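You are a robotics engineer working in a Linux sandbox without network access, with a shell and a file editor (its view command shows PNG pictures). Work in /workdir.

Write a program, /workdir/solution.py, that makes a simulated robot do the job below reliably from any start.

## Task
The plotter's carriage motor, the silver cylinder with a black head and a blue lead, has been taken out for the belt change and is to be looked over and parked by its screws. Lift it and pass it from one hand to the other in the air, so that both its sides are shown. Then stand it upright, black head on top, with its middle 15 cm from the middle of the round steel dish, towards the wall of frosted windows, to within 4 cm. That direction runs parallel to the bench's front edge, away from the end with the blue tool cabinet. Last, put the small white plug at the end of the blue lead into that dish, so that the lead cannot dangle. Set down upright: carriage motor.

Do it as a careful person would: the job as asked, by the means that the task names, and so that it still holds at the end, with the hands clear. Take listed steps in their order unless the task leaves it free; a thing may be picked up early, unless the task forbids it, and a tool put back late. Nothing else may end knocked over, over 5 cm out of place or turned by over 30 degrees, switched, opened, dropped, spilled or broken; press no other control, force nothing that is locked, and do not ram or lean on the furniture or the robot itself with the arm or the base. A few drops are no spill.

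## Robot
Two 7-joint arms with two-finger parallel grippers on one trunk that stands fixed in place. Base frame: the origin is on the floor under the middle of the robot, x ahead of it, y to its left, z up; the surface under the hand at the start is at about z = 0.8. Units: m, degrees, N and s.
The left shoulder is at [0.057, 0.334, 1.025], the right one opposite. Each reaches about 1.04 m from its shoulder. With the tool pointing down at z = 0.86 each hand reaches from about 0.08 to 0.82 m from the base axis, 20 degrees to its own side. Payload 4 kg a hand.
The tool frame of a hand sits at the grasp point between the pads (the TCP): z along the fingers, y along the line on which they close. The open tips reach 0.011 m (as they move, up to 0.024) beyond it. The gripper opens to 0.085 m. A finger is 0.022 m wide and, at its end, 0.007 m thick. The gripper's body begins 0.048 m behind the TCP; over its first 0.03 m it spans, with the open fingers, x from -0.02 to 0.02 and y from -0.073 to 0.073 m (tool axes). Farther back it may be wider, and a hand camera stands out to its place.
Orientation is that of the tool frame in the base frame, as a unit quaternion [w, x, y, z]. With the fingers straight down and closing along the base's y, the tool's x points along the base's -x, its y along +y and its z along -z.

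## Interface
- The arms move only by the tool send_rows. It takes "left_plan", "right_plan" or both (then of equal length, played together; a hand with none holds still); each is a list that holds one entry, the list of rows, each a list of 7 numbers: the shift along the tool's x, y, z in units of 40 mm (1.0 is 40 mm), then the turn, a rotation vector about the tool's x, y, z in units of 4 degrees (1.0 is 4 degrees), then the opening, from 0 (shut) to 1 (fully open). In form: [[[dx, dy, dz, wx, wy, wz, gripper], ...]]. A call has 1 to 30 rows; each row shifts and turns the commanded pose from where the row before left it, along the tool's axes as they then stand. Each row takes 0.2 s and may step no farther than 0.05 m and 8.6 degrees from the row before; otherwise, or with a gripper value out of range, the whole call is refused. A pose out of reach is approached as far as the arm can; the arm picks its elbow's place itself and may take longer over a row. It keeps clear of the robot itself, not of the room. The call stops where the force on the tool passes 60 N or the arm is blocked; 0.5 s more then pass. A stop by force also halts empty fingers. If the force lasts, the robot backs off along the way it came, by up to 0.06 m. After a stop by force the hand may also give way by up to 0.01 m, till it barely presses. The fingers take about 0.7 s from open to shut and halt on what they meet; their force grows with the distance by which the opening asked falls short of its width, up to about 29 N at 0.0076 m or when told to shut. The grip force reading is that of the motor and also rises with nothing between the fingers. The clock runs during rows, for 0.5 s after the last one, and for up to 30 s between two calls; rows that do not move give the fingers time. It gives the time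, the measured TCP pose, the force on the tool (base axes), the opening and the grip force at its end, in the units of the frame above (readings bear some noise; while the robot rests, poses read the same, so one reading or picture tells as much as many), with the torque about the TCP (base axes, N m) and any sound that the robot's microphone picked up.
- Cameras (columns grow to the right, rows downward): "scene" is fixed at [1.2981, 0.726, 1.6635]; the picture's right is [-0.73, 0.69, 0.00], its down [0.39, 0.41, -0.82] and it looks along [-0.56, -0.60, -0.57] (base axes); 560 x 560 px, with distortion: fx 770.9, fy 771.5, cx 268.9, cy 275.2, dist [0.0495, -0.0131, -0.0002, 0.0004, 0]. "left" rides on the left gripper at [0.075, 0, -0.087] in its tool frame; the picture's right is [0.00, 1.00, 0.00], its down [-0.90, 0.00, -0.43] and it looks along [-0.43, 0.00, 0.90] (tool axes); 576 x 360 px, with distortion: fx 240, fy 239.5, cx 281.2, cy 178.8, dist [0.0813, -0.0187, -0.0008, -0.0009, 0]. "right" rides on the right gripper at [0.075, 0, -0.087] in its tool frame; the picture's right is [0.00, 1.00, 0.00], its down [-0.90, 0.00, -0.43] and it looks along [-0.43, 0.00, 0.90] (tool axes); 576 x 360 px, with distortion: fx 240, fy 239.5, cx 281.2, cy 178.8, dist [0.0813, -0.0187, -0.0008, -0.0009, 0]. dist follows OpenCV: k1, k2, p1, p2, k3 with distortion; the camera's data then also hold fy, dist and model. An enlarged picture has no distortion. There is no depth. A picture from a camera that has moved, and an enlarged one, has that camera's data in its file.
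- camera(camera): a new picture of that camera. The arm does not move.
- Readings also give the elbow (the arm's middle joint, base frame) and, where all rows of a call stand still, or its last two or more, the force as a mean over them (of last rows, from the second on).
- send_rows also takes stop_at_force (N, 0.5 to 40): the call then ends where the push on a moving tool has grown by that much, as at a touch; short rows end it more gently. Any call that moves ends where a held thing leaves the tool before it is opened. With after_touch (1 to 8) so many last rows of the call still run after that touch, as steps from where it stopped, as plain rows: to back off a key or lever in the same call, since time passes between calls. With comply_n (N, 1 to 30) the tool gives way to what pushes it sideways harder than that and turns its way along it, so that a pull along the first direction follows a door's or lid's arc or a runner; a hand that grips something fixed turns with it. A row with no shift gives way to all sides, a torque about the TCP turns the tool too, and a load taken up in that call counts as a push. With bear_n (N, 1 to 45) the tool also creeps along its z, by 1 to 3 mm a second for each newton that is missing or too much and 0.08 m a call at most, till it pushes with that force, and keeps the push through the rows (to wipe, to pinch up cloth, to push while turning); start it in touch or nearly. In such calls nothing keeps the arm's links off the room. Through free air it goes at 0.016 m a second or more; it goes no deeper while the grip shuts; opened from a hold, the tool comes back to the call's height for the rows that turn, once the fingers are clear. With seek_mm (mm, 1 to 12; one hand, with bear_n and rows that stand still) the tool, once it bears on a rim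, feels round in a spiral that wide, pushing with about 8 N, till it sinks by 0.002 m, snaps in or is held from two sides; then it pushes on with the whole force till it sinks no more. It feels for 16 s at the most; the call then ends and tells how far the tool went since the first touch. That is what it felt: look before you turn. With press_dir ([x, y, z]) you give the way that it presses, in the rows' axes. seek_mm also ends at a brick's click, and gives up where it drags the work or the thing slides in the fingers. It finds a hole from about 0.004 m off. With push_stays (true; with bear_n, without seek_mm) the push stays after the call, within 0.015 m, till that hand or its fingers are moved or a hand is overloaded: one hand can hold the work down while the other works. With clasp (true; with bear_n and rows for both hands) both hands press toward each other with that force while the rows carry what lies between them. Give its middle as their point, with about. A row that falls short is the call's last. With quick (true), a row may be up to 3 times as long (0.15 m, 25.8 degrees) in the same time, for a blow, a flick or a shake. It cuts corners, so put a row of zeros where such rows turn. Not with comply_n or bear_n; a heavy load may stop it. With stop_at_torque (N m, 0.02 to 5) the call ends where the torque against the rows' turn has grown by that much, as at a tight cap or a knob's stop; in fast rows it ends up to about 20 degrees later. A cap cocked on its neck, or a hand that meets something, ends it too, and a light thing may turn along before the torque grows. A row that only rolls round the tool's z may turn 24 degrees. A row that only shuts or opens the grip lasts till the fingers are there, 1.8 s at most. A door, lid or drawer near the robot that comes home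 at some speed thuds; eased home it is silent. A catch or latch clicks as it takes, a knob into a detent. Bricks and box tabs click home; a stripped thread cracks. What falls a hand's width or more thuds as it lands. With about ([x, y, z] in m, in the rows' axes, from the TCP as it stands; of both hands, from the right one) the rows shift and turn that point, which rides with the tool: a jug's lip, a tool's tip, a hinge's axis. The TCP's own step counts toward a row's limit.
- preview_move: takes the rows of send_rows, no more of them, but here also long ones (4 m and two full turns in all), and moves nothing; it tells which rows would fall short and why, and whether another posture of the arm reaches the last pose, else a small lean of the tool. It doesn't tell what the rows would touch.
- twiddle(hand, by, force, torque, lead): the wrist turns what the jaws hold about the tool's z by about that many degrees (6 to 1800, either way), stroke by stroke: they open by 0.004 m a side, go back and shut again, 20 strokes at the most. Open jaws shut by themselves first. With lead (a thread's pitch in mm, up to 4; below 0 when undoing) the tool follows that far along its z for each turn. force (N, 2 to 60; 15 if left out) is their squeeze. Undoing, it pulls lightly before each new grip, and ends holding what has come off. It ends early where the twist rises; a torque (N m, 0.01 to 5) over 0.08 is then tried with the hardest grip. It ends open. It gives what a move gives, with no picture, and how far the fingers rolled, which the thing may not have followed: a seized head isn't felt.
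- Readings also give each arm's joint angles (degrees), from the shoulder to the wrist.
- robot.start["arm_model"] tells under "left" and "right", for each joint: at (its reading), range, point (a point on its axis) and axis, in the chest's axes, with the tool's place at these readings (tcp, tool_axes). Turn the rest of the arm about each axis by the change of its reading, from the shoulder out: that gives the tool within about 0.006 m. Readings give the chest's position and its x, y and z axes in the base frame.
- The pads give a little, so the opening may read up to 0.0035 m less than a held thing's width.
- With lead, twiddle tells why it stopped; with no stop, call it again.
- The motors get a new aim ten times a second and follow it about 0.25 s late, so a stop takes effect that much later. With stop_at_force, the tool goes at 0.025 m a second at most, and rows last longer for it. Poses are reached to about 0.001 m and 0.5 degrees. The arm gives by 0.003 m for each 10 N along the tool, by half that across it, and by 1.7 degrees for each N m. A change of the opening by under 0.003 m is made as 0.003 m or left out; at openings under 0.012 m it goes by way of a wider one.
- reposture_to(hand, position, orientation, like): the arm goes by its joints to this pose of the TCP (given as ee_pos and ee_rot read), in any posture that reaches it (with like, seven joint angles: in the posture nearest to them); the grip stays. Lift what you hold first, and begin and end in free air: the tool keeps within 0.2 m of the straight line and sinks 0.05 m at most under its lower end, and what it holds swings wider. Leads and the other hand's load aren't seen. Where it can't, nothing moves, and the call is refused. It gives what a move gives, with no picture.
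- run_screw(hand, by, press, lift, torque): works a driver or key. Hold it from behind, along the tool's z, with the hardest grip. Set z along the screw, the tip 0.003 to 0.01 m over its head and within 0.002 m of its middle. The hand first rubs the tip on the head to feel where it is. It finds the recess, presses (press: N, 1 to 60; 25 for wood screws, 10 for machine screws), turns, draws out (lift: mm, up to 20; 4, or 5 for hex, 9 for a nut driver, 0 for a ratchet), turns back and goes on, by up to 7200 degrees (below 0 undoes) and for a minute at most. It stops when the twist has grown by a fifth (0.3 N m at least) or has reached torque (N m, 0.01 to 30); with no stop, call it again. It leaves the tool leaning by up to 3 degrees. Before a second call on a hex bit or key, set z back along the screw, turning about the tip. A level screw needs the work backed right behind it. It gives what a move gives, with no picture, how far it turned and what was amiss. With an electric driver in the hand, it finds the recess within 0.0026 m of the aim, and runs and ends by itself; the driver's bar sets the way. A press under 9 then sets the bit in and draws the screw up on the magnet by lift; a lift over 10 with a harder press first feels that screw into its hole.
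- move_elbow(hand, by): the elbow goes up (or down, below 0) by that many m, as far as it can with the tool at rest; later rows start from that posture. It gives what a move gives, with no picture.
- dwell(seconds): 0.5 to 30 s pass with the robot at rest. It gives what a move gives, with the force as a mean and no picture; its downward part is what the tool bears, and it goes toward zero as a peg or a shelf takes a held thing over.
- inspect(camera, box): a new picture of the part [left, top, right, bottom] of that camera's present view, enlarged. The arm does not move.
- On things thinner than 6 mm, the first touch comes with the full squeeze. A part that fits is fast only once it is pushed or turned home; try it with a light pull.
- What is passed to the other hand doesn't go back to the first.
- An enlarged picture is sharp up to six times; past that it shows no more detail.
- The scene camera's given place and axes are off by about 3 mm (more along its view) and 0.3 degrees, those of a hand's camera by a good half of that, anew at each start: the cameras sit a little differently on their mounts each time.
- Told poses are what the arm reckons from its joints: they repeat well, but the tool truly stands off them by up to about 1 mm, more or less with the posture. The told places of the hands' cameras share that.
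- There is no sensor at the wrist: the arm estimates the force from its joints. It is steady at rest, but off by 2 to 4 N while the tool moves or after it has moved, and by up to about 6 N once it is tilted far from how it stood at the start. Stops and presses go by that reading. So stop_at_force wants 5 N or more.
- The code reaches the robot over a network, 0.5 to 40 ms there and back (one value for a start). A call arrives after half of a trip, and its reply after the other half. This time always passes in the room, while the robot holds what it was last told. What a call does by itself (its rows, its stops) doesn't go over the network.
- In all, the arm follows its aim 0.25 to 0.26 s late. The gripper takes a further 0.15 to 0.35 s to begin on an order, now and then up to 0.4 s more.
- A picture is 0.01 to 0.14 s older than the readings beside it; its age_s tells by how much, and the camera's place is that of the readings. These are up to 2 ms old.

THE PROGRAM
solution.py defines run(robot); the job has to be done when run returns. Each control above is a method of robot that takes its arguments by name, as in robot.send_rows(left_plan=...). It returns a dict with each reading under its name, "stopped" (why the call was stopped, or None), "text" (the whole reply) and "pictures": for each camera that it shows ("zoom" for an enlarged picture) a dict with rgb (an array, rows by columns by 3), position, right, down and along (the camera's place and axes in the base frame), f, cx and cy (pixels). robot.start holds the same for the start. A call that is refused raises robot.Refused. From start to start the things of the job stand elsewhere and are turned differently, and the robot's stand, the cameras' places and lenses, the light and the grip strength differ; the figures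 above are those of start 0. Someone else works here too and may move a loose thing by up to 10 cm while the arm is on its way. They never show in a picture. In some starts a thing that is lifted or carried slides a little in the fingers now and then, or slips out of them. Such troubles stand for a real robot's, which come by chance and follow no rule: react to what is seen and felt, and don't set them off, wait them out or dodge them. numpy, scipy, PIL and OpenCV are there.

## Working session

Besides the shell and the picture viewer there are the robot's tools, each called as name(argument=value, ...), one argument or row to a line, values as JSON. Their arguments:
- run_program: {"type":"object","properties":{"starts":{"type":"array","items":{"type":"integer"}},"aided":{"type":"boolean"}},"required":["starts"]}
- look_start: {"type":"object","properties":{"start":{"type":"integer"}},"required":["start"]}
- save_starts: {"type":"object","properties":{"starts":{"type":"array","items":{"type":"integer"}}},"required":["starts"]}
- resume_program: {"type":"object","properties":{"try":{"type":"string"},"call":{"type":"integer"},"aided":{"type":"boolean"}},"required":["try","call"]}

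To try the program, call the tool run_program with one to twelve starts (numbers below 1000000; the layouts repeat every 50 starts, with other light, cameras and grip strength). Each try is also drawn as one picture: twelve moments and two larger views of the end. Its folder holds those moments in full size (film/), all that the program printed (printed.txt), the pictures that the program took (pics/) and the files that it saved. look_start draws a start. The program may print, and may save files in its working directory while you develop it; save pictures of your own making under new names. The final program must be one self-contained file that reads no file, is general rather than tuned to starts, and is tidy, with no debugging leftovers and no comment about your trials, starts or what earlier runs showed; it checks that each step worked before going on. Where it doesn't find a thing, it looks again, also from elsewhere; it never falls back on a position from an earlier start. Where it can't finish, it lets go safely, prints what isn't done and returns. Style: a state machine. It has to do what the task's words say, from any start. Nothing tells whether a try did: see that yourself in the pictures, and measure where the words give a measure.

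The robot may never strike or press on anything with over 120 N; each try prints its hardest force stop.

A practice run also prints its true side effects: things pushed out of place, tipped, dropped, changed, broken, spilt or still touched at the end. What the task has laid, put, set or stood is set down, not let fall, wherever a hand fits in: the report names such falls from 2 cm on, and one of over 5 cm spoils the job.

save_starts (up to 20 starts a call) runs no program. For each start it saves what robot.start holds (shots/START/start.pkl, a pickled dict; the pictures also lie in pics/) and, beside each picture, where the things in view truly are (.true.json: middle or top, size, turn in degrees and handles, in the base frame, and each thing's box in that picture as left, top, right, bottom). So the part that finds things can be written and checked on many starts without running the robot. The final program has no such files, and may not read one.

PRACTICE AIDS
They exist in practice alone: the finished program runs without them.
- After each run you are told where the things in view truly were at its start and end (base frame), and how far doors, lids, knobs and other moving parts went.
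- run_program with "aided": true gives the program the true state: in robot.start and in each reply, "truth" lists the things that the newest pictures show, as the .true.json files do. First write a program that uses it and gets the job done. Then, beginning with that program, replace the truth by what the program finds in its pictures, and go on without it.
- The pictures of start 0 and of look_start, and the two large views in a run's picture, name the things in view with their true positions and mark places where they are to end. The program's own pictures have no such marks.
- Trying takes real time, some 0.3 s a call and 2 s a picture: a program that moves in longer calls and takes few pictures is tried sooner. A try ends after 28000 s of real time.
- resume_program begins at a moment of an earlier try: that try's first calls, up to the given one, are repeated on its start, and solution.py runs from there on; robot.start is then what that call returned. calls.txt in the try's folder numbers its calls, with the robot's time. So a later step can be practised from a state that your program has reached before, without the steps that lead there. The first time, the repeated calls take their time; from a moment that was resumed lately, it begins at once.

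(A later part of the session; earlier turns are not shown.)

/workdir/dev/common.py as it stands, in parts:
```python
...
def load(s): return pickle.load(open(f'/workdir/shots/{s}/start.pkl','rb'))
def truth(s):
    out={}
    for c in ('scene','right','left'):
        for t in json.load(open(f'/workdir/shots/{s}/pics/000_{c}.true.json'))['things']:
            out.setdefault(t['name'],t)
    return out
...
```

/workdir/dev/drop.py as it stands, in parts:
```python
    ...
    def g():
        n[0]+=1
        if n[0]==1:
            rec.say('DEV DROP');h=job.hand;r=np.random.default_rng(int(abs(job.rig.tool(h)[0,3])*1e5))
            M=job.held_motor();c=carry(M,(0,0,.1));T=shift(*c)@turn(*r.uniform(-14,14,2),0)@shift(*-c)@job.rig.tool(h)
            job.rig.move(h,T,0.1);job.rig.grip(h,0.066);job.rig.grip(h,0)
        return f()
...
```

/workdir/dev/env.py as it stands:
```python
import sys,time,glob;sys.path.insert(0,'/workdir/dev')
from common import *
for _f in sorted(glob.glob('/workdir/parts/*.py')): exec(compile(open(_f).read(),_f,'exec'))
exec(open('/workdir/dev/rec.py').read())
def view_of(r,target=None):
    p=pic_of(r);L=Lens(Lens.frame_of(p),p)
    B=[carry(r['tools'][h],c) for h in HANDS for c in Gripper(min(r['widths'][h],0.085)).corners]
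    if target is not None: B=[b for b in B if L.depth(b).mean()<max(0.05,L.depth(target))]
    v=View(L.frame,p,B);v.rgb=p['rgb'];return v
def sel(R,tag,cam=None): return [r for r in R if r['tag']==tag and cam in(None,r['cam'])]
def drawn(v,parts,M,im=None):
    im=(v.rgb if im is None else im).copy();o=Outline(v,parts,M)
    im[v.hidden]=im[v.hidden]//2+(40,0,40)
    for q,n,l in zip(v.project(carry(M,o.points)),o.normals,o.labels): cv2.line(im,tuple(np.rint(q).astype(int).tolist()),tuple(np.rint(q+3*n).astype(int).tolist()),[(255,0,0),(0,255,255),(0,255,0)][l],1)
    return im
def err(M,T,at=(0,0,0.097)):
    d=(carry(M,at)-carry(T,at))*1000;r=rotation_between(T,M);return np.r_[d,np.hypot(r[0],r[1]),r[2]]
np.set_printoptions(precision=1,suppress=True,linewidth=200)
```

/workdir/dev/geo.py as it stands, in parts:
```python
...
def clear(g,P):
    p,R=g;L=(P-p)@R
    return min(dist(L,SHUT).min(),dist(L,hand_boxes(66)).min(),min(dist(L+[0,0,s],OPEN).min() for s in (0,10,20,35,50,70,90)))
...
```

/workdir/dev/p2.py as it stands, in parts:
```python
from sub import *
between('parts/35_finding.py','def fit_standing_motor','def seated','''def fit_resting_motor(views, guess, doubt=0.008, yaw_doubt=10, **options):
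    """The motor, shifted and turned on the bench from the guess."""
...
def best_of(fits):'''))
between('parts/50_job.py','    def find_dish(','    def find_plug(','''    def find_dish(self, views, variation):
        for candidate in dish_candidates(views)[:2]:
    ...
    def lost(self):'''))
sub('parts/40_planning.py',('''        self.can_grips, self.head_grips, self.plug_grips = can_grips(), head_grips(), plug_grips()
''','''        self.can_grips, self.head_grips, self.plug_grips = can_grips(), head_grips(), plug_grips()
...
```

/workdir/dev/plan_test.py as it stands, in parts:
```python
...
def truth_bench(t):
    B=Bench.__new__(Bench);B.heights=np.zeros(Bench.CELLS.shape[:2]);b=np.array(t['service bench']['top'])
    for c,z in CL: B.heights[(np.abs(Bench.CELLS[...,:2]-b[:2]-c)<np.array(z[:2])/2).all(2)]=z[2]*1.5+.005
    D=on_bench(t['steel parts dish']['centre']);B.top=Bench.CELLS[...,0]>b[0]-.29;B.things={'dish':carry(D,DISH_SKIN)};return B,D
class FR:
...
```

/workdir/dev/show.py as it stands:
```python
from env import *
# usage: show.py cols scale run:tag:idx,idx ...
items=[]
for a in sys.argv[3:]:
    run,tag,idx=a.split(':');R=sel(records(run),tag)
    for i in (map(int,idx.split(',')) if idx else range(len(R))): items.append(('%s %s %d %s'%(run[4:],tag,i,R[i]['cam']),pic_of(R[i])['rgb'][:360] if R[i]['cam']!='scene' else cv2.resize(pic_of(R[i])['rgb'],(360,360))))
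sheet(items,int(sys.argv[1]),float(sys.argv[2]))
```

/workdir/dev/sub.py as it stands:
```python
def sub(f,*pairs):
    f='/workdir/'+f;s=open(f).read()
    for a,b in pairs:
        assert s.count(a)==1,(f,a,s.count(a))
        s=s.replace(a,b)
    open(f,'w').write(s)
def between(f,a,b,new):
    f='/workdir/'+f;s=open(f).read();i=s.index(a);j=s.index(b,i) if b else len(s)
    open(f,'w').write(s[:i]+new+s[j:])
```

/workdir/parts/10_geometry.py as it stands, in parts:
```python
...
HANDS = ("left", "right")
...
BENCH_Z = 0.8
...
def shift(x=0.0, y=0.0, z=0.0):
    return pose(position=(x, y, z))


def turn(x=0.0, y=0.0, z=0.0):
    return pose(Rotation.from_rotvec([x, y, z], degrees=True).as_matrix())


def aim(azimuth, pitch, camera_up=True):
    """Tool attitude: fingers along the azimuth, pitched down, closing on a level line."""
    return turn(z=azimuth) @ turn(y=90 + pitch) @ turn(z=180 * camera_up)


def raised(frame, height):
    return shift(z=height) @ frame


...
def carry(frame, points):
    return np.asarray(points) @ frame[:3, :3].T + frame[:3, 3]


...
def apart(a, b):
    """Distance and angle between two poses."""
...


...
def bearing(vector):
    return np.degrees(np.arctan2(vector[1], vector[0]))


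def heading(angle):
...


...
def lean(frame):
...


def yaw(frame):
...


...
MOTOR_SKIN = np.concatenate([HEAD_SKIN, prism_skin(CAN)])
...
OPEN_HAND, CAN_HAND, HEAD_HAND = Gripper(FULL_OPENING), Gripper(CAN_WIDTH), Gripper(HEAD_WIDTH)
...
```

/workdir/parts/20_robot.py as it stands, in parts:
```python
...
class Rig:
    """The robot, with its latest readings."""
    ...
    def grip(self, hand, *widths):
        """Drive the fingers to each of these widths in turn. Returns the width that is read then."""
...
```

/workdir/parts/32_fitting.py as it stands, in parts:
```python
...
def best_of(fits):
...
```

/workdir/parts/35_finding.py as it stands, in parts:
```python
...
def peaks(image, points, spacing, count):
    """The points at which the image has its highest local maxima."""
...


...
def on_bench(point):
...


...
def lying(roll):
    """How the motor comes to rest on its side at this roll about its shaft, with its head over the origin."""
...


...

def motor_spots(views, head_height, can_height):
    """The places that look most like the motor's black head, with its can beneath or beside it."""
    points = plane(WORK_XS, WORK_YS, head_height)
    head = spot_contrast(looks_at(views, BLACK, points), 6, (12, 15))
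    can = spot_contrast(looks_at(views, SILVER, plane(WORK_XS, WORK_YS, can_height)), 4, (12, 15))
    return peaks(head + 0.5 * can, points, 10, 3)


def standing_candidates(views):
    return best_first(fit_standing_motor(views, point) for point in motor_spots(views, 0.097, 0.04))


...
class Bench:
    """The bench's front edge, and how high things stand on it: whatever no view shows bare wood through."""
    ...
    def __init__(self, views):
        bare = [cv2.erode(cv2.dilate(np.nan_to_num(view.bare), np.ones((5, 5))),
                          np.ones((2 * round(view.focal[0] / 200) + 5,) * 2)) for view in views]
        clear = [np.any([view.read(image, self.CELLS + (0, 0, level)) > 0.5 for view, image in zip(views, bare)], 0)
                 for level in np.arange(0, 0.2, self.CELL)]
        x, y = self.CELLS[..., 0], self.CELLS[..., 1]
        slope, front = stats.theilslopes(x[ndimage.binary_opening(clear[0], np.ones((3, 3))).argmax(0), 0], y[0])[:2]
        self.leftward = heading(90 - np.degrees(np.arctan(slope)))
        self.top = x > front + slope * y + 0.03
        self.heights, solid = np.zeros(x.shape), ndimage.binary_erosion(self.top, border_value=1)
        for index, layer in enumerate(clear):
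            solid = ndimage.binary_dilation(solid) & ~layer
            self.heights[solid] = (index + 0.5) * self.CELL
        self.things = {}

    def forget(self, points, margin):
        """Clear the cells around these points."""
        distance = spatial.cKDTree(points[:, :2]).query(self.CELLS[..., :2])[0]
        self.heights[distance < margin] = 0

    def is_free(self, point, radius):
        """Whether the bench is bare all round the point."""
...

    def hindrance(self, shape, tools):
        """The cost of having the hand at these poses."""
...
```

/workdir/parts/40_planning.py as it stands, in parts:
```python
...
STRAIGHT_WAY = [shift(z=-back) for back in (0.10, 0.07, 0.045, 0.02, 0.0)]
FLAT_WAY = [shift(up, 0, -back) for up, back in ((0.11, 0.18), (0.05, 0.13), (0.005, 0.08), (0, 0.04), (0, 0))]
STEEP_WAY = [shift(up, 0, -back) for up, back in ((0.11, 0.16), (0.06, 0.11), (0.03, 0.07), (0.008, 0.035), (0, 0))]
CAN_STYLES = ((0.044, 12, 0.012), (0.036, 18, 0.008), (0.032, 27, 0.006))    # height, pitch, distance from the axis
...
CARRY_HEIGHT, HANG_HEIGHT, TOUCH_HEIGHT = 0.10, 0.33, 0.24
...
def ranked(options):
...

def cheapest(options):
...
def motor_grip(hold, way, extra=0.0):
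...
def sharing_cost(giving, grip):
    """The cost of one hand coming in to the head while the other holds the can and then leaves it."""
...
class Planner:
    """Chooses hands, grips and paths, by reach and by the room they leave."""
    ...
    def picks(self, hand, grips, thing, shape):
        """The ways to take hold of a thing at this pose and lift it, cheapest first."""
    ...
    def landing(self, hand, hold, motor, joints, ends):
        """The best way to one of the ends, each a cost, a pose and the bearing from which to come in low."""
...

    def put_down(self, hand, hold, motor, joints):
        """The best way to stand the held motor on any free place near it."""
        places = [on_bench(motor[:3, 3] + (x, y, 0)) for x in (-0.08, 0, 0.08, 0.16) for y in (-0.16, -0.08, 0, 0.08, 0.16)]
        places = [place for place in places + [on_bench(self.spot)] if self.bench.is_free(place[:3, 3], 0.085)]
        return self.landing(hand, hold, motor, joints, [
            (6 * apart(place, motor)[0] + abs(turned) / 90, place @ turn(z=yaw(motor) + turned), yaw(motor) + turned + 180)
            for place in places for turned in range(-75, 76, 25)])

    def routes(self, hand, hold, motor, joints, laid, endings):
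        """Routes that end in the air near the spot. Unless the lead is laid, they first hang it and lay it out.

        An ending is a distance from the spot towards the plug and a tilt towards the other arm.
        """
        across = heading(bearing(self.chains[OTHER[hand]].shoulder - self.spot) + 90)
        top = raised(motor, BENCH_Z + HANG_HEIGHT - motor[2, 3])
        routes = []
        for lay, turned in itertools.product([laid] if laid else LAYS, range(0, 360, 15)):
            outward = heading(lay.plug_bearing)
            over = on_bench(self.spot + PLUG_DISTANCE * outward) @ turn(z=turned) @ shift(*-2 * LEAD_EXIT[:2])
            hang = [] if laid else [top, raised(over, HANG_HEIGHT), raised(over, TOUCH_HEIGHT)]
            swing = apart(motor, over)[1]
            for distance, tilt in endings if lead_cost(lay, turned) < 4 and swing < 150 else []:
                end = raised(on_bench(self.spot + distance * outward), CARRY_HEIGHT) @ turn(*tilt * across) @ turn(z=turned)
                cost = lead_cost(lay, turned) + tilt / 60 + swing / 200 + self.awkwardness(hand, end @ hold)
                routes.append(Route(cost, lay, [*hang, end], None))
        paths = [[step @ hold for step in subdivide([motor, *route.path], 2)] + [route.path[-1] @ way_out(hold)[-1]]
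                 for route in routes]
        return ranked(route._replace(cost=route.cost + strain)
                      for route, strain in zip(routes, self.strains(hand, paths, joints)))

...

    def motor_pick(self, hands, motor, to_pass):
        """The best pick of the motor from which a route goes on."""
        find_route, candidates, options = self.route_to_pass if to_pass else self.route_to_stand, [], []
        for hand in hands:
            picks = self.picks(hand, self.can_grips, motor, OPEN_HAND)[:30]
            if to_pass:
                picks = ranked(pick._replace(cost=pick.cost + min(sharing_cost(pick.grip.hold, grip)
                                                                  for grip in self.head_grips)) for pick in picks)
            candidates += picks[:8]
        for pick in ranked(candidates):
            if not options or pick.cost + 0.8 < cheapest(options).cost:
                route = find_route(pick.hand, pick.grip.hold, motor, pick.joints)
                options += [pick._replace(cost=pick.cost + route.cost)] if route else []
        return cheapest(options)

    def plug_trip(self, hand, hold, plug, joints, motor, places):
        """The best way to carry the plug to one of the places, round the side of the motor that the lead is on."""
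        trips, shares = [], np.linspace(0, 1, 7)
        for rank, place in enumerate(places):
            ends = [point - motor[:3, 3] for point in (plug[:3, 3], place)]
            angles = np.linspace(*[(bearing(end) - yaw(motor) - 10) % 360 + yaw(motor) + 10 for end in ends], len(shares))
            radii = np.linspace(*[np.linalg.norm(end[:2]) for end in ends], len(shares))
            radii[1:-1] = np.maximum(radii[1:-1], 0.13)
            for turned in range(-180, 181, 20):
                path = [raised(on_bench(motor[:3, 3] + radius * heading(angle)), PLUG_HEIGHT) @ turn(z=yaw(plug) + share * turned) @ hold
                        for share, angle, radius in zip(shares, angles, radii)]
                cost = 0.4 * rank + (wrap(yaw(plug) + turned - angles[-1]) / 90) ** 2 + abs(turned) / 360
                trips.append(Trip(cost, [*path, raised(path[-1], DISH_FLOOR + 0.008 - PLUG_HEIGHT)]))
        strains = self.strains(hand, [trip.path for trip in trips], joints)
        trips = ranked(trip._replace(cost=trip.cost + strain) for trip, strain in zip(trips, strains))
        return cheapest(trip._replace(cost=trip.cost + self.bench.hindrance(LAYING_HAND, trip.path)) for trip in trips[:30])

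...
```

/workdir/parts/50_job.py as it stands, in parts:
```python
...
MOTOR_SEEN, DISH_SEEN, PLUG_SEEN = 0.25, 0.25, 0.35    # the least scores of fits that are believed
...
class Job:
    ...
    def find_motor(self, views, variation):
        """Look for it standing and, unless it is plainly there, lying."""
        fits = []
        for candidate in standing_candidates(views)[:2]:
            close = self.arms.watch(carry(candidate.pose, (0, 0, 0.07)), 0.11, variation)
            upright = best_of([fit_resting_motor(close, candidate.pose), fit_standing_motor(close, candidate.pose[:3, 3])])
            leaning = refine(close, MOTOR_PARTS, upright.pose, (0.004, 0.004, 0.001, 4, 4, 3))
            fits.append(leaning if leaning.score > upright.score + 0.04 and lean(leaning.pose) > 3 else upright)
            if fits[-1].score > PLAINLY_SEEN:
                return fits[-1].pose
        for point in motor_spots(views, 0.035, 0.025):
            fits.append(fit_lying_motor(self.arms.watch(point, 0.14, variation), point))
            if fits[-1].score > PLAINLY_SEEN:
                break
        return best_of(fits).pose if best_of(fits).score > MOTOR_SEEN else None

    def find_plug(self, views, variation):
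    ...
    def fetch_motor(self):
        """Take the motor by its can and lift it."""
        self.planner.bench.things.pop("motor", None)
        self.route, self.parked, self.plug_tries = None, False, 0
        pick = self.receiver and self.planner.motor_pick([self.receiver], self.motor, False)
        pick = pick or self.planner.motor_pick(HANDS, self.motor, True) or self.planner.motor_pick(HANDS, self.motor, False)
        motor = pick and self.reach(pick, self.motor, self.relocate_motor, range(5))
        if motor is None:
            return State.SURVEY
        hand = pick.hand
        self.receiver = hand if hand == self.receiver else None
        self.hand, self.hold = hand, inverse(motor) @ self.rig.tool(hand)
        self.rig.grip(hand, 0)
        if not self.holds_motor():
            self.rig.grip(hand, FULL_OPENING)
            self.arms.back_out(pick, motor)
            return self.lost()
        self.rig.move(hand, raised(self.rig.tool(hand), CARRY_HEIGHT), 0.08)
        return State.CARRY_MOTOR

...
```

run_program(
  starts=[13,23,24,25],
  aided=true,
)

```text
start 13: the program ran to its end; ended at 393 s after 204 calls; force stops 0; side effects: motor was dropped, not set down; picture: runs/014_start13/film.png
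truly, at the start (base frame, m): carriage motor middle [0.677, 0.002, 0.859], turned -2.0 degrees; service bench top [0.72, -0.03, 0.8], turned -90.0 degrees; motor lead plug middle [0.749, 0.075, 0.806], turned 90.0 degrees; steel parts dish middle [0.58, -0.18, 0.813], turned -90.0 degrees; rear mount screw middle [0.653, 0.019, 0.908], turned -2.0 degrees; left mount screw middle [0.644, -0.017, 0.908], turned -2.0 degrees; motor pulley middle [0.666, -0.012, 0.92], turned to -0.0 degrees (shut 0.0, open 360.0); tension spring middle [0.692, 0.04, 0.912], turned -2.0 degrees; right mount screw middle [0.684, -0.006, 0.908], turned -2.0 degrees; cover screw middle [0.57, -0.183, 0.807], turned -135.0 degrees; cover screw middle [0.589, -0.158, 0.807], turned -130.0 degrees; cover screw middle [0.59, -0.199, 0.807], turned 100.0 degrees; motor lead middle [0.717, 0.022, 0.803]; sponge middle [0.735, 0.25, 0.816]; middle bench drawer middle [0.56, -0.03, 0.691], slid to 0.0 (shut 0.0, open 0.33)
truly, at the end (base frame, m): carriage motor middle [0.571, -0.034, 0.859], turned 147.0 degrees; service bench top [0.72, -0.03, 0.8], turned -90.0 degrees; motor lead plug middle [0.579, -0.165, 0.812], turned -58.0 degrees; steel parts dish middle [0.58, -0.18, 0.813], turned -90.0 degrees; star screwdriver middle [0.534, -0.45, 0.813], turned -90.0 degrees; felt oiler middle [0.678, -0.505, 0.807], turned -87.0 degrees
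truly, parts that move: motor pulley turns from 0 (shut) to 360 (open) degrees: -0 at the start, -0 to -0 on the way, 0 at the end; middle bench drawer slides from 0 (shut) to 330 (open) mm: 0 at the start, 0 to 0 on the way, 0 at the end; volts dial turns from 0 (shut) to 240 (open) degrees: 0 at the start, 0 to 0 on the way, 0 at the end; tester power switch turns from -12 (shut) to 12 (open) degrees: -12 at the start, -12 to -12 on the way, -12 at the end; left bench drawer slides from 0 (shut) to 330 (open) mm: 0 at the start, 0 to 0 on the way, 0 at the end; right bench drawer slides from 0 (shut) to 330 (open) mm: 0 at the start, 0 to 0 on the way, 0 at the end
s fm cm pm sm s fm cm sm s fp lp s f t393

start 23: the program ran to its end; ended at 729 s after 373 calls; force stops 0; side effects: motor tipped; motor was dropped, not set down; picture: runs/014_start23/film.png
truly, at the start (base frame, m): carriage motor middle [0.583, 0.15, 0.859], turned 108.0 degrees; service bench top [0.67, 0.02, 0.8], turned -90.0 degrees; motor lead plug middle [0.772, 0.068, 0.806], turned -72.0 degrees; steel parts dish middle [0.53, -0.13, 0.813], turned -90.0 degrees; tension spring middle [0.542, 0.151, 0.912], turned 108.0 degrees; right mount screw middle [0.588, 0.16, 0.908], turned 108.0 degrees; rear mount screw middle [0.575, 0.122, 0.908], turned 108.0 degrees; motor pulley middle [0.6, 0.145, 0.92], turned to -0.0 degrees (shut 0.0, open 360.0); left mount screw middle [0.612, 0.126, 0.908], turned 108.0 degrees; cover screw middle [0.52, -0.133, 0.807], turned -135.0 degrees; cover screw middle [0.539, -0.108, 0.807], turned -130.0 degrees; cover screw middle [0.54, -0.149, 0.807], turned 100.0 degrees; sponge middle [0.685, 0.3, 0.816]; foam swab middle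 [0.645, -0.292, 0.806], turned -87.0 degrees; star screwdriver middle [0.484, -0.4, 0.813], turned -90.0 degrees; motor lead middle [0.652, 0.052, 0.803]
truly, at the end (base frame, m): carriage motor middle [0.669, 0.044, 0.83], turned 83.0 degrees; service bench top [0.67, 0.02, 0.8], turned -90.0 degrees; motor lead plug middle [0.735, -0.035, 0.806], turned -100.0 degrees; steel parts dish middle [0.53, -0.13, 0.813], turned -90.0 degrees; star screwdriver middle [0.484, -0.4, 0.813], turned -90.0 degrees; felt oiler middle [0.628, -0.455, 0.807], turned -87.0 degrees
truly, parts that move: motor pulley turns from 0 (shut) to 360 (open) degrees: -0 at the start, -0 to -0 on the way, 0 at the end; volts dial turns from 0 (shut) to 240 (open) degrees: 0 at the start, 0 to 0 on the way, 0 at the end; tester power switch turns from -12 (shut) to 12 (open) degrees: -12 at the start, -12 to -12 on the way, -12 at the end; middle bench drawer slides from 0 (shut) to 330 (open) mm: 0 at the start, 0 to 0 on the way, 0 at the end
Not done: standing the motor beside the dish
Not done: putting the plug into the dish
s fm cm pm sm s fm s fm s fm s fm s fm s fm s fm s fm s fm s fm s fm f t729

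start 24: the program ran to its end; ended at 768 s after 365 calls; force stops 0; side effects: motor tipped; motor was dropped, not set down; picture: runs/014_start24/film.png
truly, at the start (base frame, m): carriage motor middle [0.582, 0.145, 0.859], turned 95.0 degrees; service bench top [0.67, 0.02, 0.8], turned -90.0 degrees; motor lead plug middle [0.749, 0.024, 0.806], turned -85.0 degrees; steel parts dish middle [0.53, -0.13, 0.813], turned -90.0 degrees; tension spring middle [0.542, 0.155, 0.912], turned 95.0 degrees; right mount screw middle [0.589, 0.153, 0.908], turned 95.0 degrees; motor pulley middle [0.597, 0.136, 0.92], turned to -0.0 degrees (shut 0.0, open 360.0); rear mount screw middle [0.568, 0.119, 0.908], turned 95.0 degrees; left mount screw middle [0.605, 0.115, 0.908], turned 95.0 degrees; cover screw middle [0.52, -0.133, 0.807], turned -135.0 degrees; cover screw middle [0.54, -0.149, 0.807], turned 100.0 degrees; cover screw middle [0.539, -0.108, 0.807], turned -130.0 degrees; sponge middle [0.685, 0.3, 0.816]; motor lead middle [0.628, 0.034, 0.803]; star screwdriver middle [0.484, -0.4, 0.813], turned -90.0 degrees; foam swab middle [0.645, -0.292, 0.806], turned -87.0 degrees
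truly, at the end (base frame, m): carriage motor middle [0.486, -0.107, 0.83], turned -50.0 degrees; service bench top [0.67, 0.02, 0.8], turned -90.0 degrees; motor lead plug middle [0.455, 0.148, 0.806], turned 144.0 degrees; steel parts dish middle [0.54, -0.141, 0.813], turned -90.0 degrees; star screwdriver middle [0.484, -0.4, 0.813], turned -90.0 degrees; felt oiler middle [0.628, -0.455, 0.807], turned -87.0 degrees; tension spring middle [0.472, -0.169, 0.851], turned -50.0 degrees
truly, parts that move: motor pulley turns from 0 (shut) to 360 (open) degrees: -0 at the start, -0 to -0 on the way, -0 at the end; middle bench drawer slides from 0 (shut) to 330 (open) mm: 0 at the start, 0 to 0 on the way, 0 at the end; volts dial turns from 0 (shut) to 240 (open) degrees: 0 at the start, 0 to 0 on the way, 0 at the end; tester power switch turns from -12 (shut) to 12 (open) degrees: -12 at the start, -12 to -12 on the way, -12 at the end; right bench drawer slides from 0 (shut) to 330 (open) mm: 0 at the start, 0 to 0 on the way, 0 at the end
Not done: standing the motor beside the dish
Not done: putting the plug into the dish
s fm cm pm sm s fm s fm s fm s fm s fm s fm s fm s fm s fm s fm s fm f t768

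start 25: the program ran to its end; ended at 483 s after 244 calls; force stops 0; side effects: none; picture: runs/014_start25/film.png
truly, at the start (base frame, m): carriage motor middle [0.772, 0.1, 0.859], turned -18.0 degrees; service bench top [0.67, 0.07, 0.8], turned -90.0 degrees; motor lead plug middle [0.595, -0.005, 0.806], turned 162.0 degrees; steel parts dish middle [0.53, -0.08, 0.813], turned -90.0 degrees; sponge middle [0.685, 0.35, 0.816]; left mount screw middle [0.735, 0.091, 0.908], turned -18.0 degrees; motor lead middle [0.652, 0.101, 0.803]; rear mount screw middle [0.754, 0.123, 0.908], turned -18.0 degrees; motor pulley middle [0.758, 0.09, 0.92], turned to -0.0 degrees (shut 0.0, open 360.0); cover screw middle [0.52, -0.083, 0.807], turned -135.0 degrees; tension spring middle [0.797, 0.132, 0.912], turned -18.0 degrees; right mount screw middle [0.777, 0.09, 0.908], turned -18.0 degrees; cover screw middle [0.54, -0.099, 0.807], turned 100.0 degrees; cover screw middle [0.539, -0.058, 0.807], turned -130.0 degrees; middle bench drawer middle [0.51, 0.07, 0.691], slid to 0.0 (shut 0.0, open 0.33); volts dial middle [0.844, 0.355, 0.861], turned to 0.0 degrees (shut 0.0, open 240.0)
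truly, at the end (base frame, m): carriage motor middle [0.53, 0.059, 0.859], turned -152.0 degrees; service bench top [0.67, 0.07, 0.8], turned -90.0 degrees; motor lead plug middle [0.516, -0.063, 0.814], turned 144.0 degrees; steel parts dish middle [0.53, -0.08, 0.813], turned -90.0 degrees; star screwdriver middle [0.484, -0.35, 0.813], turned -90.0 degrees; felt oiler middle [0.628, -0.405, 0.807], turned -87.0 degrees
truly, parts that move: motor pulley turns from 0 (shut) to 360 (open) degrees: -0 at the start, -0 to 0.1 on the way, 0.1 at the end; middle bench drawer slides from 0 (shut) to 330 (open) mm: 0 at the start, 0 to 0 on the way, 0 at the end; volts dial turns from 0 (shut) to 240 (open) degrees: 0 at the start, 0 to 0 on the way, 0 at the end; tester power switch turns from -12 (shut) to 12 (open) degrees: -12 at the start, -12 to -12 on the way, -12 at the end; left bench drawer slides from 0 (shut) to 330 (open) mm: 0 at the start, 0 to 0 on the way, 0 at the end; right bench drawer slides from 0 (shut) to 330 (open) mm: 0 at the start, 0 to 0 on the way, 0 at the end
s fm cm pm sm s fm s fm cm sm s fp lp s f t483
```

```bash
cd /workdir && for s in 13 23 24 25; do echo == $s; grep "survey[23] \|fetch_motor[23] \|carry_motor2" runs/014_start$s/log.txt | grep -v "dish\|plug" | cut -c1-125 | head -17; done; cd dev; python show.py 4 0.6 014_start13:survey2:-2,-1 014_start23:survey2:-2,-1 014_start24:survey2:-2,-1 014_start25:survey2:-2,-1
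```

```text
== 13
152.6 survey2    standing_candidates 0.22 [368, -493, 800] y-179 t0 err(-98,-554,64 t124 y-117)
152.6 survey2    standing_candidates 0.12 [879, 278, 800] y-170 t0 err(414,218,64 t120 y-112)
152.6 survey2    standing_candidates 0.08 [1090, -78, 800] y121 t0 err(625,-138,64 t112 y99)
160.6 survey2    fit_resting_motor 0.07 [350, -515, 800] y173 t0 err(-115,-576,64 t127 y-121)
160.6 survey2    fit_standing_motor 0.07 [364, -503, 800] y118 t0 err(-101,-563,64 t111 y97)
167.5 survey2    fit_resting_motor 0.09 [869, 283, 800] y-176 t0 err(404,222,64 t123 y-116)
167.5 survey2    fit_standing_motor 0.12 [874, 285, 800] y77 t0 err(409,224,64 t101 y69)
170.0 survey2    fit_lying_motor 0.31 [973, -139, 833] y4 t91 err(515,-296,-3 t155 y-69)
176.6 survey2    fit_lying_motor 0.15 [527, -151, 816] y-141 t85 err(158,-213,-8 t144 y-10)
183.6 survey2    fit_lying_motor 0.50 [544, 3, 837] y61 t93 err(2,0,-1 t0 y-5)
183.6 survey2 -> FETCH_MOTOR cpu 18 w 0.0847 0.0851 true M [543, 2, 838] y59 t93 P [0.545, 0.168, 0.807]
183.6 fetch_motor2   PLAN motor_pick 1.3 left az150 p18
203.7 fetch_motor2    fit_resting_motor 0.63 [546, 5, 837] y62 t93 err(3,2,-1 t1 y-5)
205.7 fetch_motor2    fit_resting_motor 0.62 [546, 5, 837] y62 t93 err(2,2,-1 t1 y-5)
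207.8 fetch_motor2    fit_resting_motor 0.57 [545, 5, 837] y62 t93 err(2,3,-1 t0 y-5)
209.5 fetch_motor2    fit_resting_motor 0.60 [545, 6, 837] y62 t93 err(2,3,-1 t1 y-5)
212.2 fetch_motor2    fit_resting_motor 0.52 [545, 5, 837] y62 t93 err(2,2,-1 t0 y-5)
== 23
147.9 survey2    standing_candidates 0.20 [321, -351, 800] y-160 t0 err(-384,-374,68 t114 y117)
147.9 survey2    standing_candidates 0.08 [1079, -25, 800] y-34 t0 err(374,-48,68 t93 y-62)
147.9 survey2    standing_candidates 0.07 [705, 36, 800] y-146 t0 err(-1,12,68 t120 y125)
155.8 survey2    fit_resting_motor 0.08 [304, -354, 800] y177 t0 err(-402,-378,68 t106 y103)
155.8 survey2    fit_standing_motor 0.09 [304, -355, 800] y176 t0 err(-401,-378,68 t105 y102)
161.4 survey2    fit_resting_motor 0.06 [1101, -12, 800] y-34 t0 err(395,-35,68 t93 y-61)
161.4 survey2    fit_standing_motor 0.06 [1079, -24, 800] y-91 t0 err(373,-47,68 t106 y-103)
163.3 survey2    fit_lying_motor 0.26 [931, -210, 828] y169 t98 err(234,-138,-14 t93 y53)
169.7 survey2    fit_lying_motor 0.52 [610, 31, 826] y84 t88 err(1,2,1 t1 y-1)
169.7 survey2 -> FETCH_MOTOR cpu 15 w 0.0852 0.0852 true M [609, 30, 824] y83 t87 P [0.735, -0.035, 0.806]
169.7 fetch_motor2   PLAN motor_pick None
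169.7 fetch_motor2   PLAN motor_pick None
169.7 fetch_motor2   PLAN motor_pick None
169.7 fetch_motor2 -> SURVEY cpu 1 w 0.0852 0.0852 true M [609, 30, 824] y83 t87 P [0.735, -0.035, 0.806]
191.8 survey3    standing_candidates 0.17 [321, -352, 800] y-158 t0 err(-385,-375,68 t114 y118)
191.8 survey3    standing_candidates 0.14 [1077, -139, 800] y-19 t0 err(371,-162,68 t91 y-50)
191.8 survey3    standing_candidates 0.12 [1034, -43, 800] y-29 t0 err(328,-67,68 t92 y-57)
== 24
146.2 survey2    standing_candidates 0.22 [323, -340, 800] y-163 t0 err(-123,-220,68 t92 y-58)
146.2 survey2    standing_candidates 0.10 [827, 289, 800] y-139 t0 err(381,409,68 t89 y-39)
146.2 survey2    standing_candidates 0.09 [1050, -28, 800] y175 t0 err(604,91,68 t96 y-74)
152.6 survey2    fit_resting_motor 0.09 [306, -345, 800] y-172 t0 err(-139,-225,68 t94 y-65)
152.6 survey2    fit_standing_motor 0.09 [306, -345, 800] y-172 t0 err(-140,-225,68 t94 y-65)
158.8 survey2    fit_resting_motor 0.12 [821, 279, 800] y-129 t0 err(375,399,68 t89 y-32)
158.8 survey2    fit_standing_motor 0.14 [821, 296, 800] y-64 t0 err(375,415,68 t88 y21)
163.0 survey2    fit_lying_motor 0.25 [932, -216, 827] y-1 t81 err(487,-1,13 t161 y-71)
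172.4 survey2    fit_lying_motor 0.38 [515, -54, 824] y-52 t85 err(-1,-1,5 t2 y-1)
180.4 survey2    fit_lying_motor 0.16 [305, -419, 818] y28 t82 err(-147,-396,2 t53 y118)
180.4 survey2 -> FETCH_MOTOR cpu 20 w 0.0853 0.0853 true M [517, -54, 824] y-49 t87 P [0.455, 0.148, 0.806]
180.4 fetch_motor2   PLAN motor_pick None
180.4 fetch_motor2   PLAN motor_pick None
180.4 fetch_motor2   PLAN motor_pick None
180.4 fetch_motor2 -> SURVEY cpu 2 w 0.0853 0.0853 true M [517, -54, 824] y-49 t87 P [0.455, 0.148, 0.806]
209.0 survey3    standing_candidates 0.19 [323, -337, 800] y-158 t0 err(-123,-218,68 t92 y-54)
209.0 survey3    standing_candidates 0.11 [1038, -41, 800] y-28 t0 err(592,79,68 t91 y49)
== 25
148.8 survey2    standing_candidates 0.27 [318, -330, 800] y-160 t0 err(-108,-556,64 t110 y-96)
148.8 survey2    standing_candidates 0.10 [825, 349, 800] y-102 t0 err(399,123,64 t97 y-54)
148.8 survey2    standing_candidates 0.08 [457, 216, 800] y-95 t0 err(31,-9,64 t96 y-50)
155.7 survey2    fit_resting_motor 0.07 [308, -304, 800] y-168 t0 err(-118,-530,64 t112 y-101)
155.7 survey2    fit_standing_motor 0.10 [300, -333, 800] y89 t0 err(-126,-559,64 t107 y90)
162.5 survey2    fit_resting_motor 0.11 [835, 367, 800] y-95 t0 err(409,141,64 t96 y-49)
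162.5 survey2    fit_standing_motor 0.13 [821, 344, 800] y-64 t0 err(395,118,64 t93 y-26)
167.6 survey2    fit_lying_motor 0.24 [931, -159, 823] y-12 t86 err(512,-288,-3 t42 y-0)
176.3 survey2    fit_lying_motor 0.40 [485, 148, 839] y39 t90 err(-1,-1,5 t2 y-4)
176.3 survey2 -> FETCH_MOTOR cpu 16 w 0.0851 0.0851 true M [484, 148, 837] y42 t92 P [0.322, 0.248, 0.752]
176.3 fetch_motor2   PLAN motor_pick 2.8 left az180 p27
200.3 fetch_motor2    fit_resting_motor 0.59 [481, 157, 839] y38 t90 err(-4,9,5 t2 y-4)
202.3 fetch_motor2    fit_resting_motor 0.57 [481, 157, 839] y38 t90 err(-4,9,5 t2 y-4)
204.4 fetch_motor2    fit_resting_motor 0.48 [482, 154, 839] y37 t90 err(-2,6,5 t2 y-4)
206.0 fetch_motor2    fit_resting_motor 0.39 [483, 155, 839] y39 t90 err(-3,6,5 t2 y-4)
208.7 fetch_motor2    fit_resting_motor 0.36 [493, 164, 839] y45 t90 err(-1,8,5 t7 y-4)
215.7 fetch_motor2 -> SURVEY cpu 3 w 0.0851 0.0851 true M [484, 148, 837] y42 t92 P [0.322, 0.248, 0.752]
```

View /workdir/view/a.png

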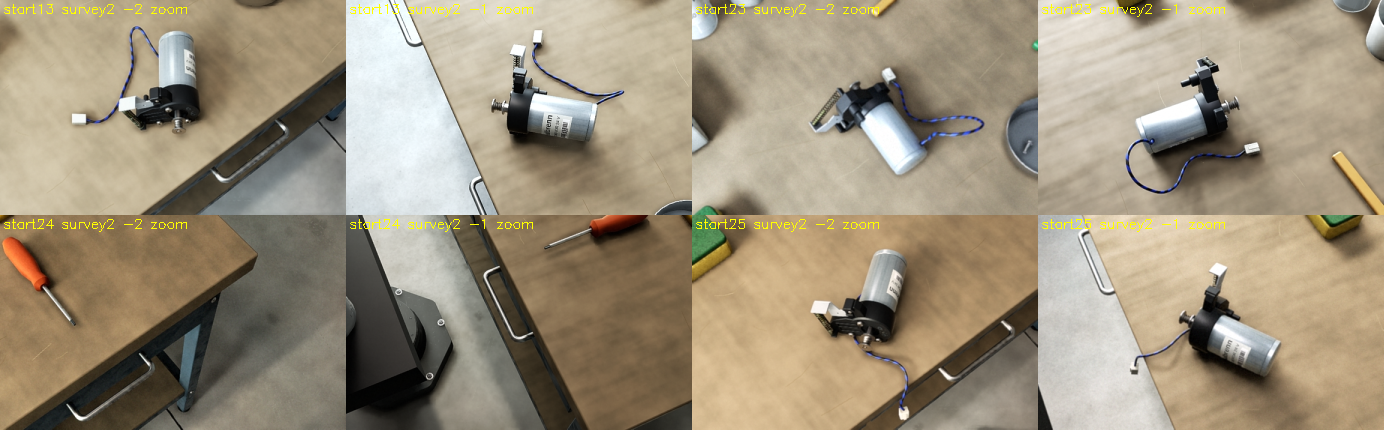

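```bash
cd /workdir/dev && cat > e8.py <<'EOF'
from plan_test import *
for s in (23,24):
    d=pickle.load(open('../runs/014_start%d/none_fetch_motor2_motor_pick.pkl'%s,'rb'))
    rig=Rig(FR(load(s)));pl=Planner(rig.chains);pl.bench,D=truth_bench(truth(s));pl.bench.heights=d['heights'];pl.bench.things=d['things'];pl.spot=d['spot'];M=d['args'][1]
    down=M[:3,:3].T@(0,0,-1);print(s,'down az',bearing(down),'shaft',M[:3,2],M[:3,3])
    for h,p,dep in CAN_STYLES:
        print(h,p,[(az,round(min(9,min(motor_grip(shift(z=h)@aim(az,p)@shift(z=-dep),w).cost for w in(STEEP_WAY,FLAT_WAY,STRAIGHT_WAY))),1),round(min(9,pl.bench.hindrance(OPEN_HAND,[M@shift(z=h)@aim(az,p)@shift(z=-dep)])),1)) for az in np.round(bearing(down)/10).astype(int)*10+np.arange(-20,21,10).tolist()])
    for h in HANDS: print(h,[(round(p.cost,1),int(bearing(p.grip.hold[:3,2]))) for p in pl.picks(h,pl.can_grips,M,OPEN_HAND)][:5])
print(sorted({int(round(bearing(g.hold[:3,2])))%360 for g in pl.can_grips}))
print([ (r,np.round(carry(lying(r),(0,0,.055))[2]*1000,1), int(bearing(lying(r)[:3,:3].T@(0,0,-1)))) for r in range(0,360,15)])
EOF
python e8.py | sed 's/np.int64//g;s/np.float64//g'
```

```text
23 down az -46.1465084382381 shaft [ 1.  -0.1  0. ] [0.6 0.  0.8]
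0.044 12 [((-70), 0.8, 9), ((-60), 9, 9), ((-50), 9, 9), ((-40), 9, 9), ((-30), 9, 9)]
0.036 18 [((-70), 9, 9), ((-60), 9, 9), ((-50), 9, 9), ((-40), 9, 9), ((-30), 9, 9)]
0.032 27 [((-70), 9, 9), ((-60), 9, 9), ((-50), 9, 9), ((-40), 9, 9), ((-30), 9, 9)]
left []
right []
24 down az -45.58846295517212 shaft [-0.7 -0.7  0.1] [ 0.5 -0.1  0.8]
0.044 12 [((-70), 0.8, 0.5), ((-60), 9, 0.1), ((-50), 9, 0.0), ((-40), 9, 0.0), ((-30), 9, 0.0)]
0.036 18 [((-70), 9, (0.5)), ((-60), 9, 0.2), ((-50), 9, 0.0), ((-40), 9, 0.0), ((-30), 9, 0.0)]
0.032 27 [((-70), 9, 9), ((-60), 9, 0.3), ((-50), 9, 0.0), ((-40), 9, 0.0), ((-30), 9, (0.1))]
left []
right [((1.5), -69), ((1.5), -69)]
[0, 10, 20, 30, 40, 50, 60, 70, 80, 90, 100, 110, 120, 130, 140, 150, 160, 170, 180, 190, 200, 210, 270, 290, 350]
[(0, (39.8), 0), (15, (36.6), -15), (30, (32.7), -29), (45, (27.0), -45), (60, (26.0), -59), (75, (26.0), -75), (90, (26.0), -89), (105, (26.0), -105), (120, (26.0), -119), (135, (27.8), -135), (150, (29.5), -150), (165, (29.5), -165), (180, (29.6), -180), (195, (28.4), 165), (210, (32.5), 149), (225, (36.6), 135), (240, (39.8), 120), (255, (41.4), 105), (270, (41.4), 90), (285, (44.3), 75), (300, (47.0), 59), (315, (47.1), 45), (330, (47.0), 30), (345, (44.3), 15)]
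```

```bash
cd /workdir/dev && cat > e9.py <<'EOF'
from plan_test import *
s=23
d=pickle.load(open('../runs/014_start%d/none_fetch_motor2_motor_pick.pkl'%s,'rb'));M=d['args'][1]
H=d['heights'];i,j=np.round((carry(M,(0,0,.05))[:2]-Bench.CELLS[0,0,:2])/0.01).astype(int)
np.set_printoptions(linewidth=200)
print((H[i+16:i-14:-2,j+16:j-16:-2]*100+.6).astype(int))
T=M@shift(z=.044)@aim(-50,12)@shift(z=-.012);print(carry(T,OPEN_HAND.skin)[:,2].min()*1000)
EOF
python e9.py
```

```text
[[20  0  0  0  0  0  0  0  0  0  0  0  0  0  0  0]
 [20  0  0  0  0  0  0  0  0  0  0  0  0  0  0  0]
 [ 0  0  0  0  0  0  0  0  0  0  0  0  0  0  0  0]
 [ 0  0  0  0  0  0  0  0  0  0  0  0  0  0  0  0]
 [ 0  0  0  0  0  0  0  0  0  0  0  0  0  0  0  0]
 [ 0  0  0  0  0  0  0  0  0  0  0  0  0  0  0  0]
 [ 0  0  0  0  0  0  0  0  0  0  0  0  0  0  0  0]
 [ 0  0  0  0  0  0  0  0  0  0  0  0  0  0  0  0]
 [ 0  0  0  0  0  0  0  0  0  0  0  0  0  0  0  0]
 [ 0  0  0  0  0  0  0  0  0  0  0  0  0  0  0  0]
 [ 0  0  0  0  0  0  0  0  0  0  0  0  0  0  0  0]
 [ 0  0  0  0  0  0  0  0  0  0  0  0  0  0  0  0]
 [ 0  0  0  0  0  0  0  0  0  0  0  0  0  0  0  0]
 [ 0  0  0  0  0  0  0  0  0  0  0  0  0  0  0  0]
 [ 0  0  0  0  0  0  0  0  0  0  0  0  0  0  0  0]]
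823.5751698352989
```

```bash
cd /workdir/dev && cat >> e9.py <<'EOF'
pts=carry(T,OPEN_HAND.skin);pts=pts[pts[:,2]<BENCH_Z+0.23];tops=np.where(H>0.01,H,-0.004);cells=((pts-Bench.CELLS[0,0])[:,:2]/0.01).T
under=ndimage.map_coordinates(ndimage.maximum_filter(tops,3),cells,order=0,mode='nearest');k=(pts[:,2]-.8-under).argmin();print(pts[k]*1000,under[k]*1000,M[:3,3]*1000,list(d['things']))
print((H[i+20:i+4:-1,j+10:j-10:-1]*100+.6).astype(int))
EOF
python e9.py | tail -18; python show.py 4 0.6 014_start23:survey2:0,1,2,3,4,5,6
```

```text
823.5751698352989
[661.8  85.4 851.2] 125.0 [609.7  31.2 826.1] ['dish']
[[0 0 0 0 0 0 0 0 0 0 0 0 0 0 0 0 0 0 0 0]
 [0 0 0 0 0 0 0 0 0 0 0 0 0 0 0 0 0 0 0 0]
 [0 0 0 0 0 0 0 0 0 0 0 0 0 0 0 0 0 0 0 0]
 [0 0 0 0 0 0 0 0 0 0 0 0 0 0 0 0 0 0 0 0]
 [0 0 0 0 0 0 0 0 0 0 0 0 0 0 0 0 0 0 0 0]
 [0 0 0 0 0 0 0 0 0 0 0 0 0 0 0 0 0 0 0 0]
 [0 0 0 0 0 0 0 0 0 0 0 0 0 0 0 0 0 0 0 0]
 [0 0 0 0 0 0 0 0 0 0 0 0 0 0 0 0 0 0 0 0]
 [0 0 0 0 0 0 0 0 0 0 0 0 0 0 0 0 0 0 0 0]
 [0 0 0 0 0 0 0 0 0 0 0 0 0 0 0 0 0 0 0 0]
 [0 0 0 0 0 0 0 0 0 0 0 0 0 0 0 0 0 0 0 0]
 [0 0 0 0 0 0 0 0 0 0 0 0 0 0 0 0 0 0 0 0]
 [0 0 0 0 0 0 0 0 0 0 0 0 0 0 0 0 0 0 0 0]
 [0 0 0 0 0 0 0 0 0 0 0 0 0 0 0 0 0 0 0 0]
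 [0 0 0 0 0 0 0 0 0 0 0 0 0 0 0 0 0 0 0 0]
 [0 0 0 0 0 0 0 0 0 0 0 0 0 0 0 0 0 0 0 0]]
```

View /workdir/view/a.png

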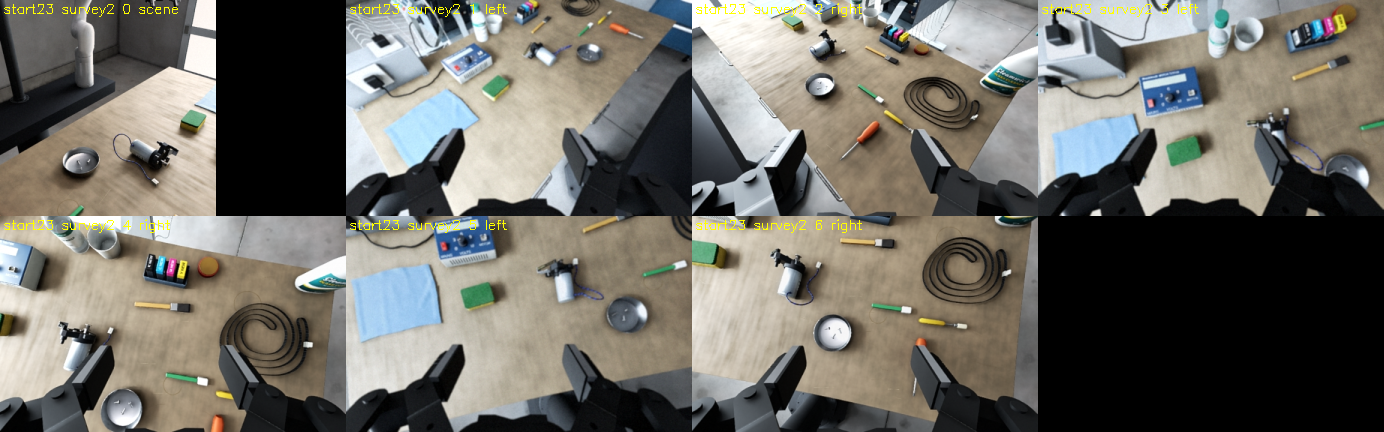

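```bash
cd /workdir/dev && cat > p3.py <<'EOF'
from sub import *
sub('parts/35_finding.py',('''        """Clear the cells around these points."""
        distance = spatial.cKDTree(points[:, :2]).query(self.CELLS[..., :2])[0]
        self.heights[distance < margin] = 0
''','''        """Clear the cells around these points, and the crumbs that this leaves."""
        distance = spatial.cKDTree(points[:, :2]).query(self.CELLS[..., :2])[0]
        self.heights[distance < margin] = 0
        patches = ndimage.label(self.heights > 0)[0]
        self.heights[(np.bincount(patches.ravel())[patches] < 8) & (distance < margin + 0.03)] = 0
'''))
between('parts/40_planning.py','    def put_down(','    def routes(','''    def put_down(self, hand, hold, motor, joints):
        """The best way to stand the held motor on any free place near it."""
        places = [on_bench(motor[:3, 3] + (x, y, 0)) for x in (-0.08, 0, 0.08, 0.16) for y in np.arange(-2, 3) * 0.08]
        ends = [place @ turn(z=turned) for place in places + [on_bench(self.spot)]
                if self.bench.is_free(place[:3, 3], 0.085) for turned in range(0, 360, 24)]
        return self.landing(hand, hold, motor, joints, [(np.dot(apart(end, motor), (6, 1 / 90)), end, yaw(end) + 180)
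                                                        for end in ends if apart(end, motor)[1] < lean(motor) + 75])

''')
between('parts/40_planning.py','    def motor_pick(','    def plug_trip(','''    def pick_for(self, hands, motor, go_on):
        """The best pick of the motor after which go_on finds a way."""
        candidates, options = [], []
        for hand in hands:
            picks = self.picks(hand, self.can_grips, motor, OPEN_HAND)[:30]
            if go_on == self.route_to_pass:
                picks = ranked(pick._replace(cost=pick.cost + min(sharing_cost(pick.grip.hold, grip)
                                                                  for grip in self.head_grips)) for pick in picks)
            candidates += picks[:8]
        for pick in ranked(candidates):
            if not options or pick.cost + 0.8 < cheapest(options).cost:
                way = go_on(pick.hand, pick.grip.hold, raised(motor, CARRY_HEIGHT), pick.joints)
                options += [pick._replace(cost=pick.cost + way.cost)] if way else []
        return cheapest(options)

    def motor_pick(self, motor, receiver):
        """The pick that takes the job furthest. Once the motor has been passed, the receiver handles it if it can."""
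        aims = [([receiver], self.route_to_stand), ([receiver], self.put_down)] if receiver else []
        aims += [(HANDS, self.route_to_pass), (HANDS, self.route_to_stand), (HANDS, self.put_down)]
        return next(filter(None, (self.pick_for(hands, motor, go_on) for hands, go_on in aims)), None)

''')
sub('parts/50_job.py',('''        pick = self.receiver and self.planner.motor_pick([self.receiver], self.motor, False)
        pick = pick or self.planner.motor_pick(HANDS, self.motor, True) or self.planner.motor_pick(HANDS, self.motor, False)
''','''        pick = self.planner.motor_pick(self.motor, self.receiver)
'''),
('''        fits = []
        for candidate in standing_candidates(views)[:2]:''','''        fits = []
        for candidate in standing_candidates(views, bench)[:2]:'''),
('''        """Look for it standing and, unless it is plainly there, lying."""
''','''        """Look for it standing and, unless it is plainly there, lying."""
        bench = self.planner.bench
'''),
('motor_spots(views, 0.035, 0.025):','motor_spots(views, bench, 0.035, 0.025):'),
('''        return best_of(fits).pose if best_of(fits).score > MOTOR_SEEN else None
''','''        return best_of(fit for fit in fits if fit.score > MOTOR_SEEN + lean(fit.pose) / 1000).pose
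'''))
sub('parts/35_finding.py',('def motor_spots(views, head_height, can_height):','def motor_spots(views, bench, head_height, can_height):'),
('return peaks(head + 0.5 * can, points, 10, 3)','return peaks((head + 0.5 * can) * (bench.inset(points) > 0), points, 10, 3)'),
('def standing_candidates(views):','def standing_candidates(views, bench):'),('motor_spots(views, 0.097, 0.04)','motor_spots(views, bench, 0.097, 0.04)'),
('''        slope, front = stats.theilslopes(x[ndimage.binary_opening(clear[0], np.ones((3, 3))).argmax(0), 0], y[0])[:2]
        self.leftward = heading(90 - np.degrees(np.arctan(slope)))
        self.top = x > front + slope * y + 0.03
''','''        first_wood = x[ndimage.binary_opening(clear[0], np.ones((3, 3))).argmax(0), 0]
        self.slope, self.front = stats.theilslopes(first_wood, y[0])[:2]
        self.leftward = heading(90 - np.degrees(np.arctan(self.slope)))
        self.top = self.inset(self.CELLS) > 0.03
'''),
('''    def forget(self''','''    def inset(self, points):
        """How far the points lie behind the front edge."""
        return points[..., 0] - self.front - self.slope * points[..., 1]

    def forget(self'''))
EOF
python p3.py && cat > e8.py <<'EOF'
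from plan_test import *
for s in (23,24):
    d=pickle.load(open('../runs/014_start%d/none_fetch_motor2_motor_pick.pkl'%s,'rb'))
    rig=Rig(FR(load(s)));pl=Planner(rig.chains);pl.bench,D=truth_bench(truth(s));pl.bench.heights=d['heights'];pl.bench.things=d['things'];pl.spot=d['spot'];M=d['args'][1]
    pl.bench.forget(carry(M,MOTOR_SKIN),.04)
    for h in HANDS:
        print(s,h,[(round(float(p.cost),1),int(bearing(p.grip.hold[:3,2]))) for p in pl.picks(h,pl.can_grips,M,OPEN_HAND)][:5],[p and round(float(p.cost),1) for p in [pl.pick_for([h],M,g) for g in (pl.route_to_pass,pl.route_to_stand,pl.put_down)]])
EOF
python e8.py
```

```text
23 left [] [None, None, None]
23 right [] [None, None, None]
24 left [] [None, None, None]
24 right [(1.5, -69), (1.5, -69)] [None, None, 4.3]
```

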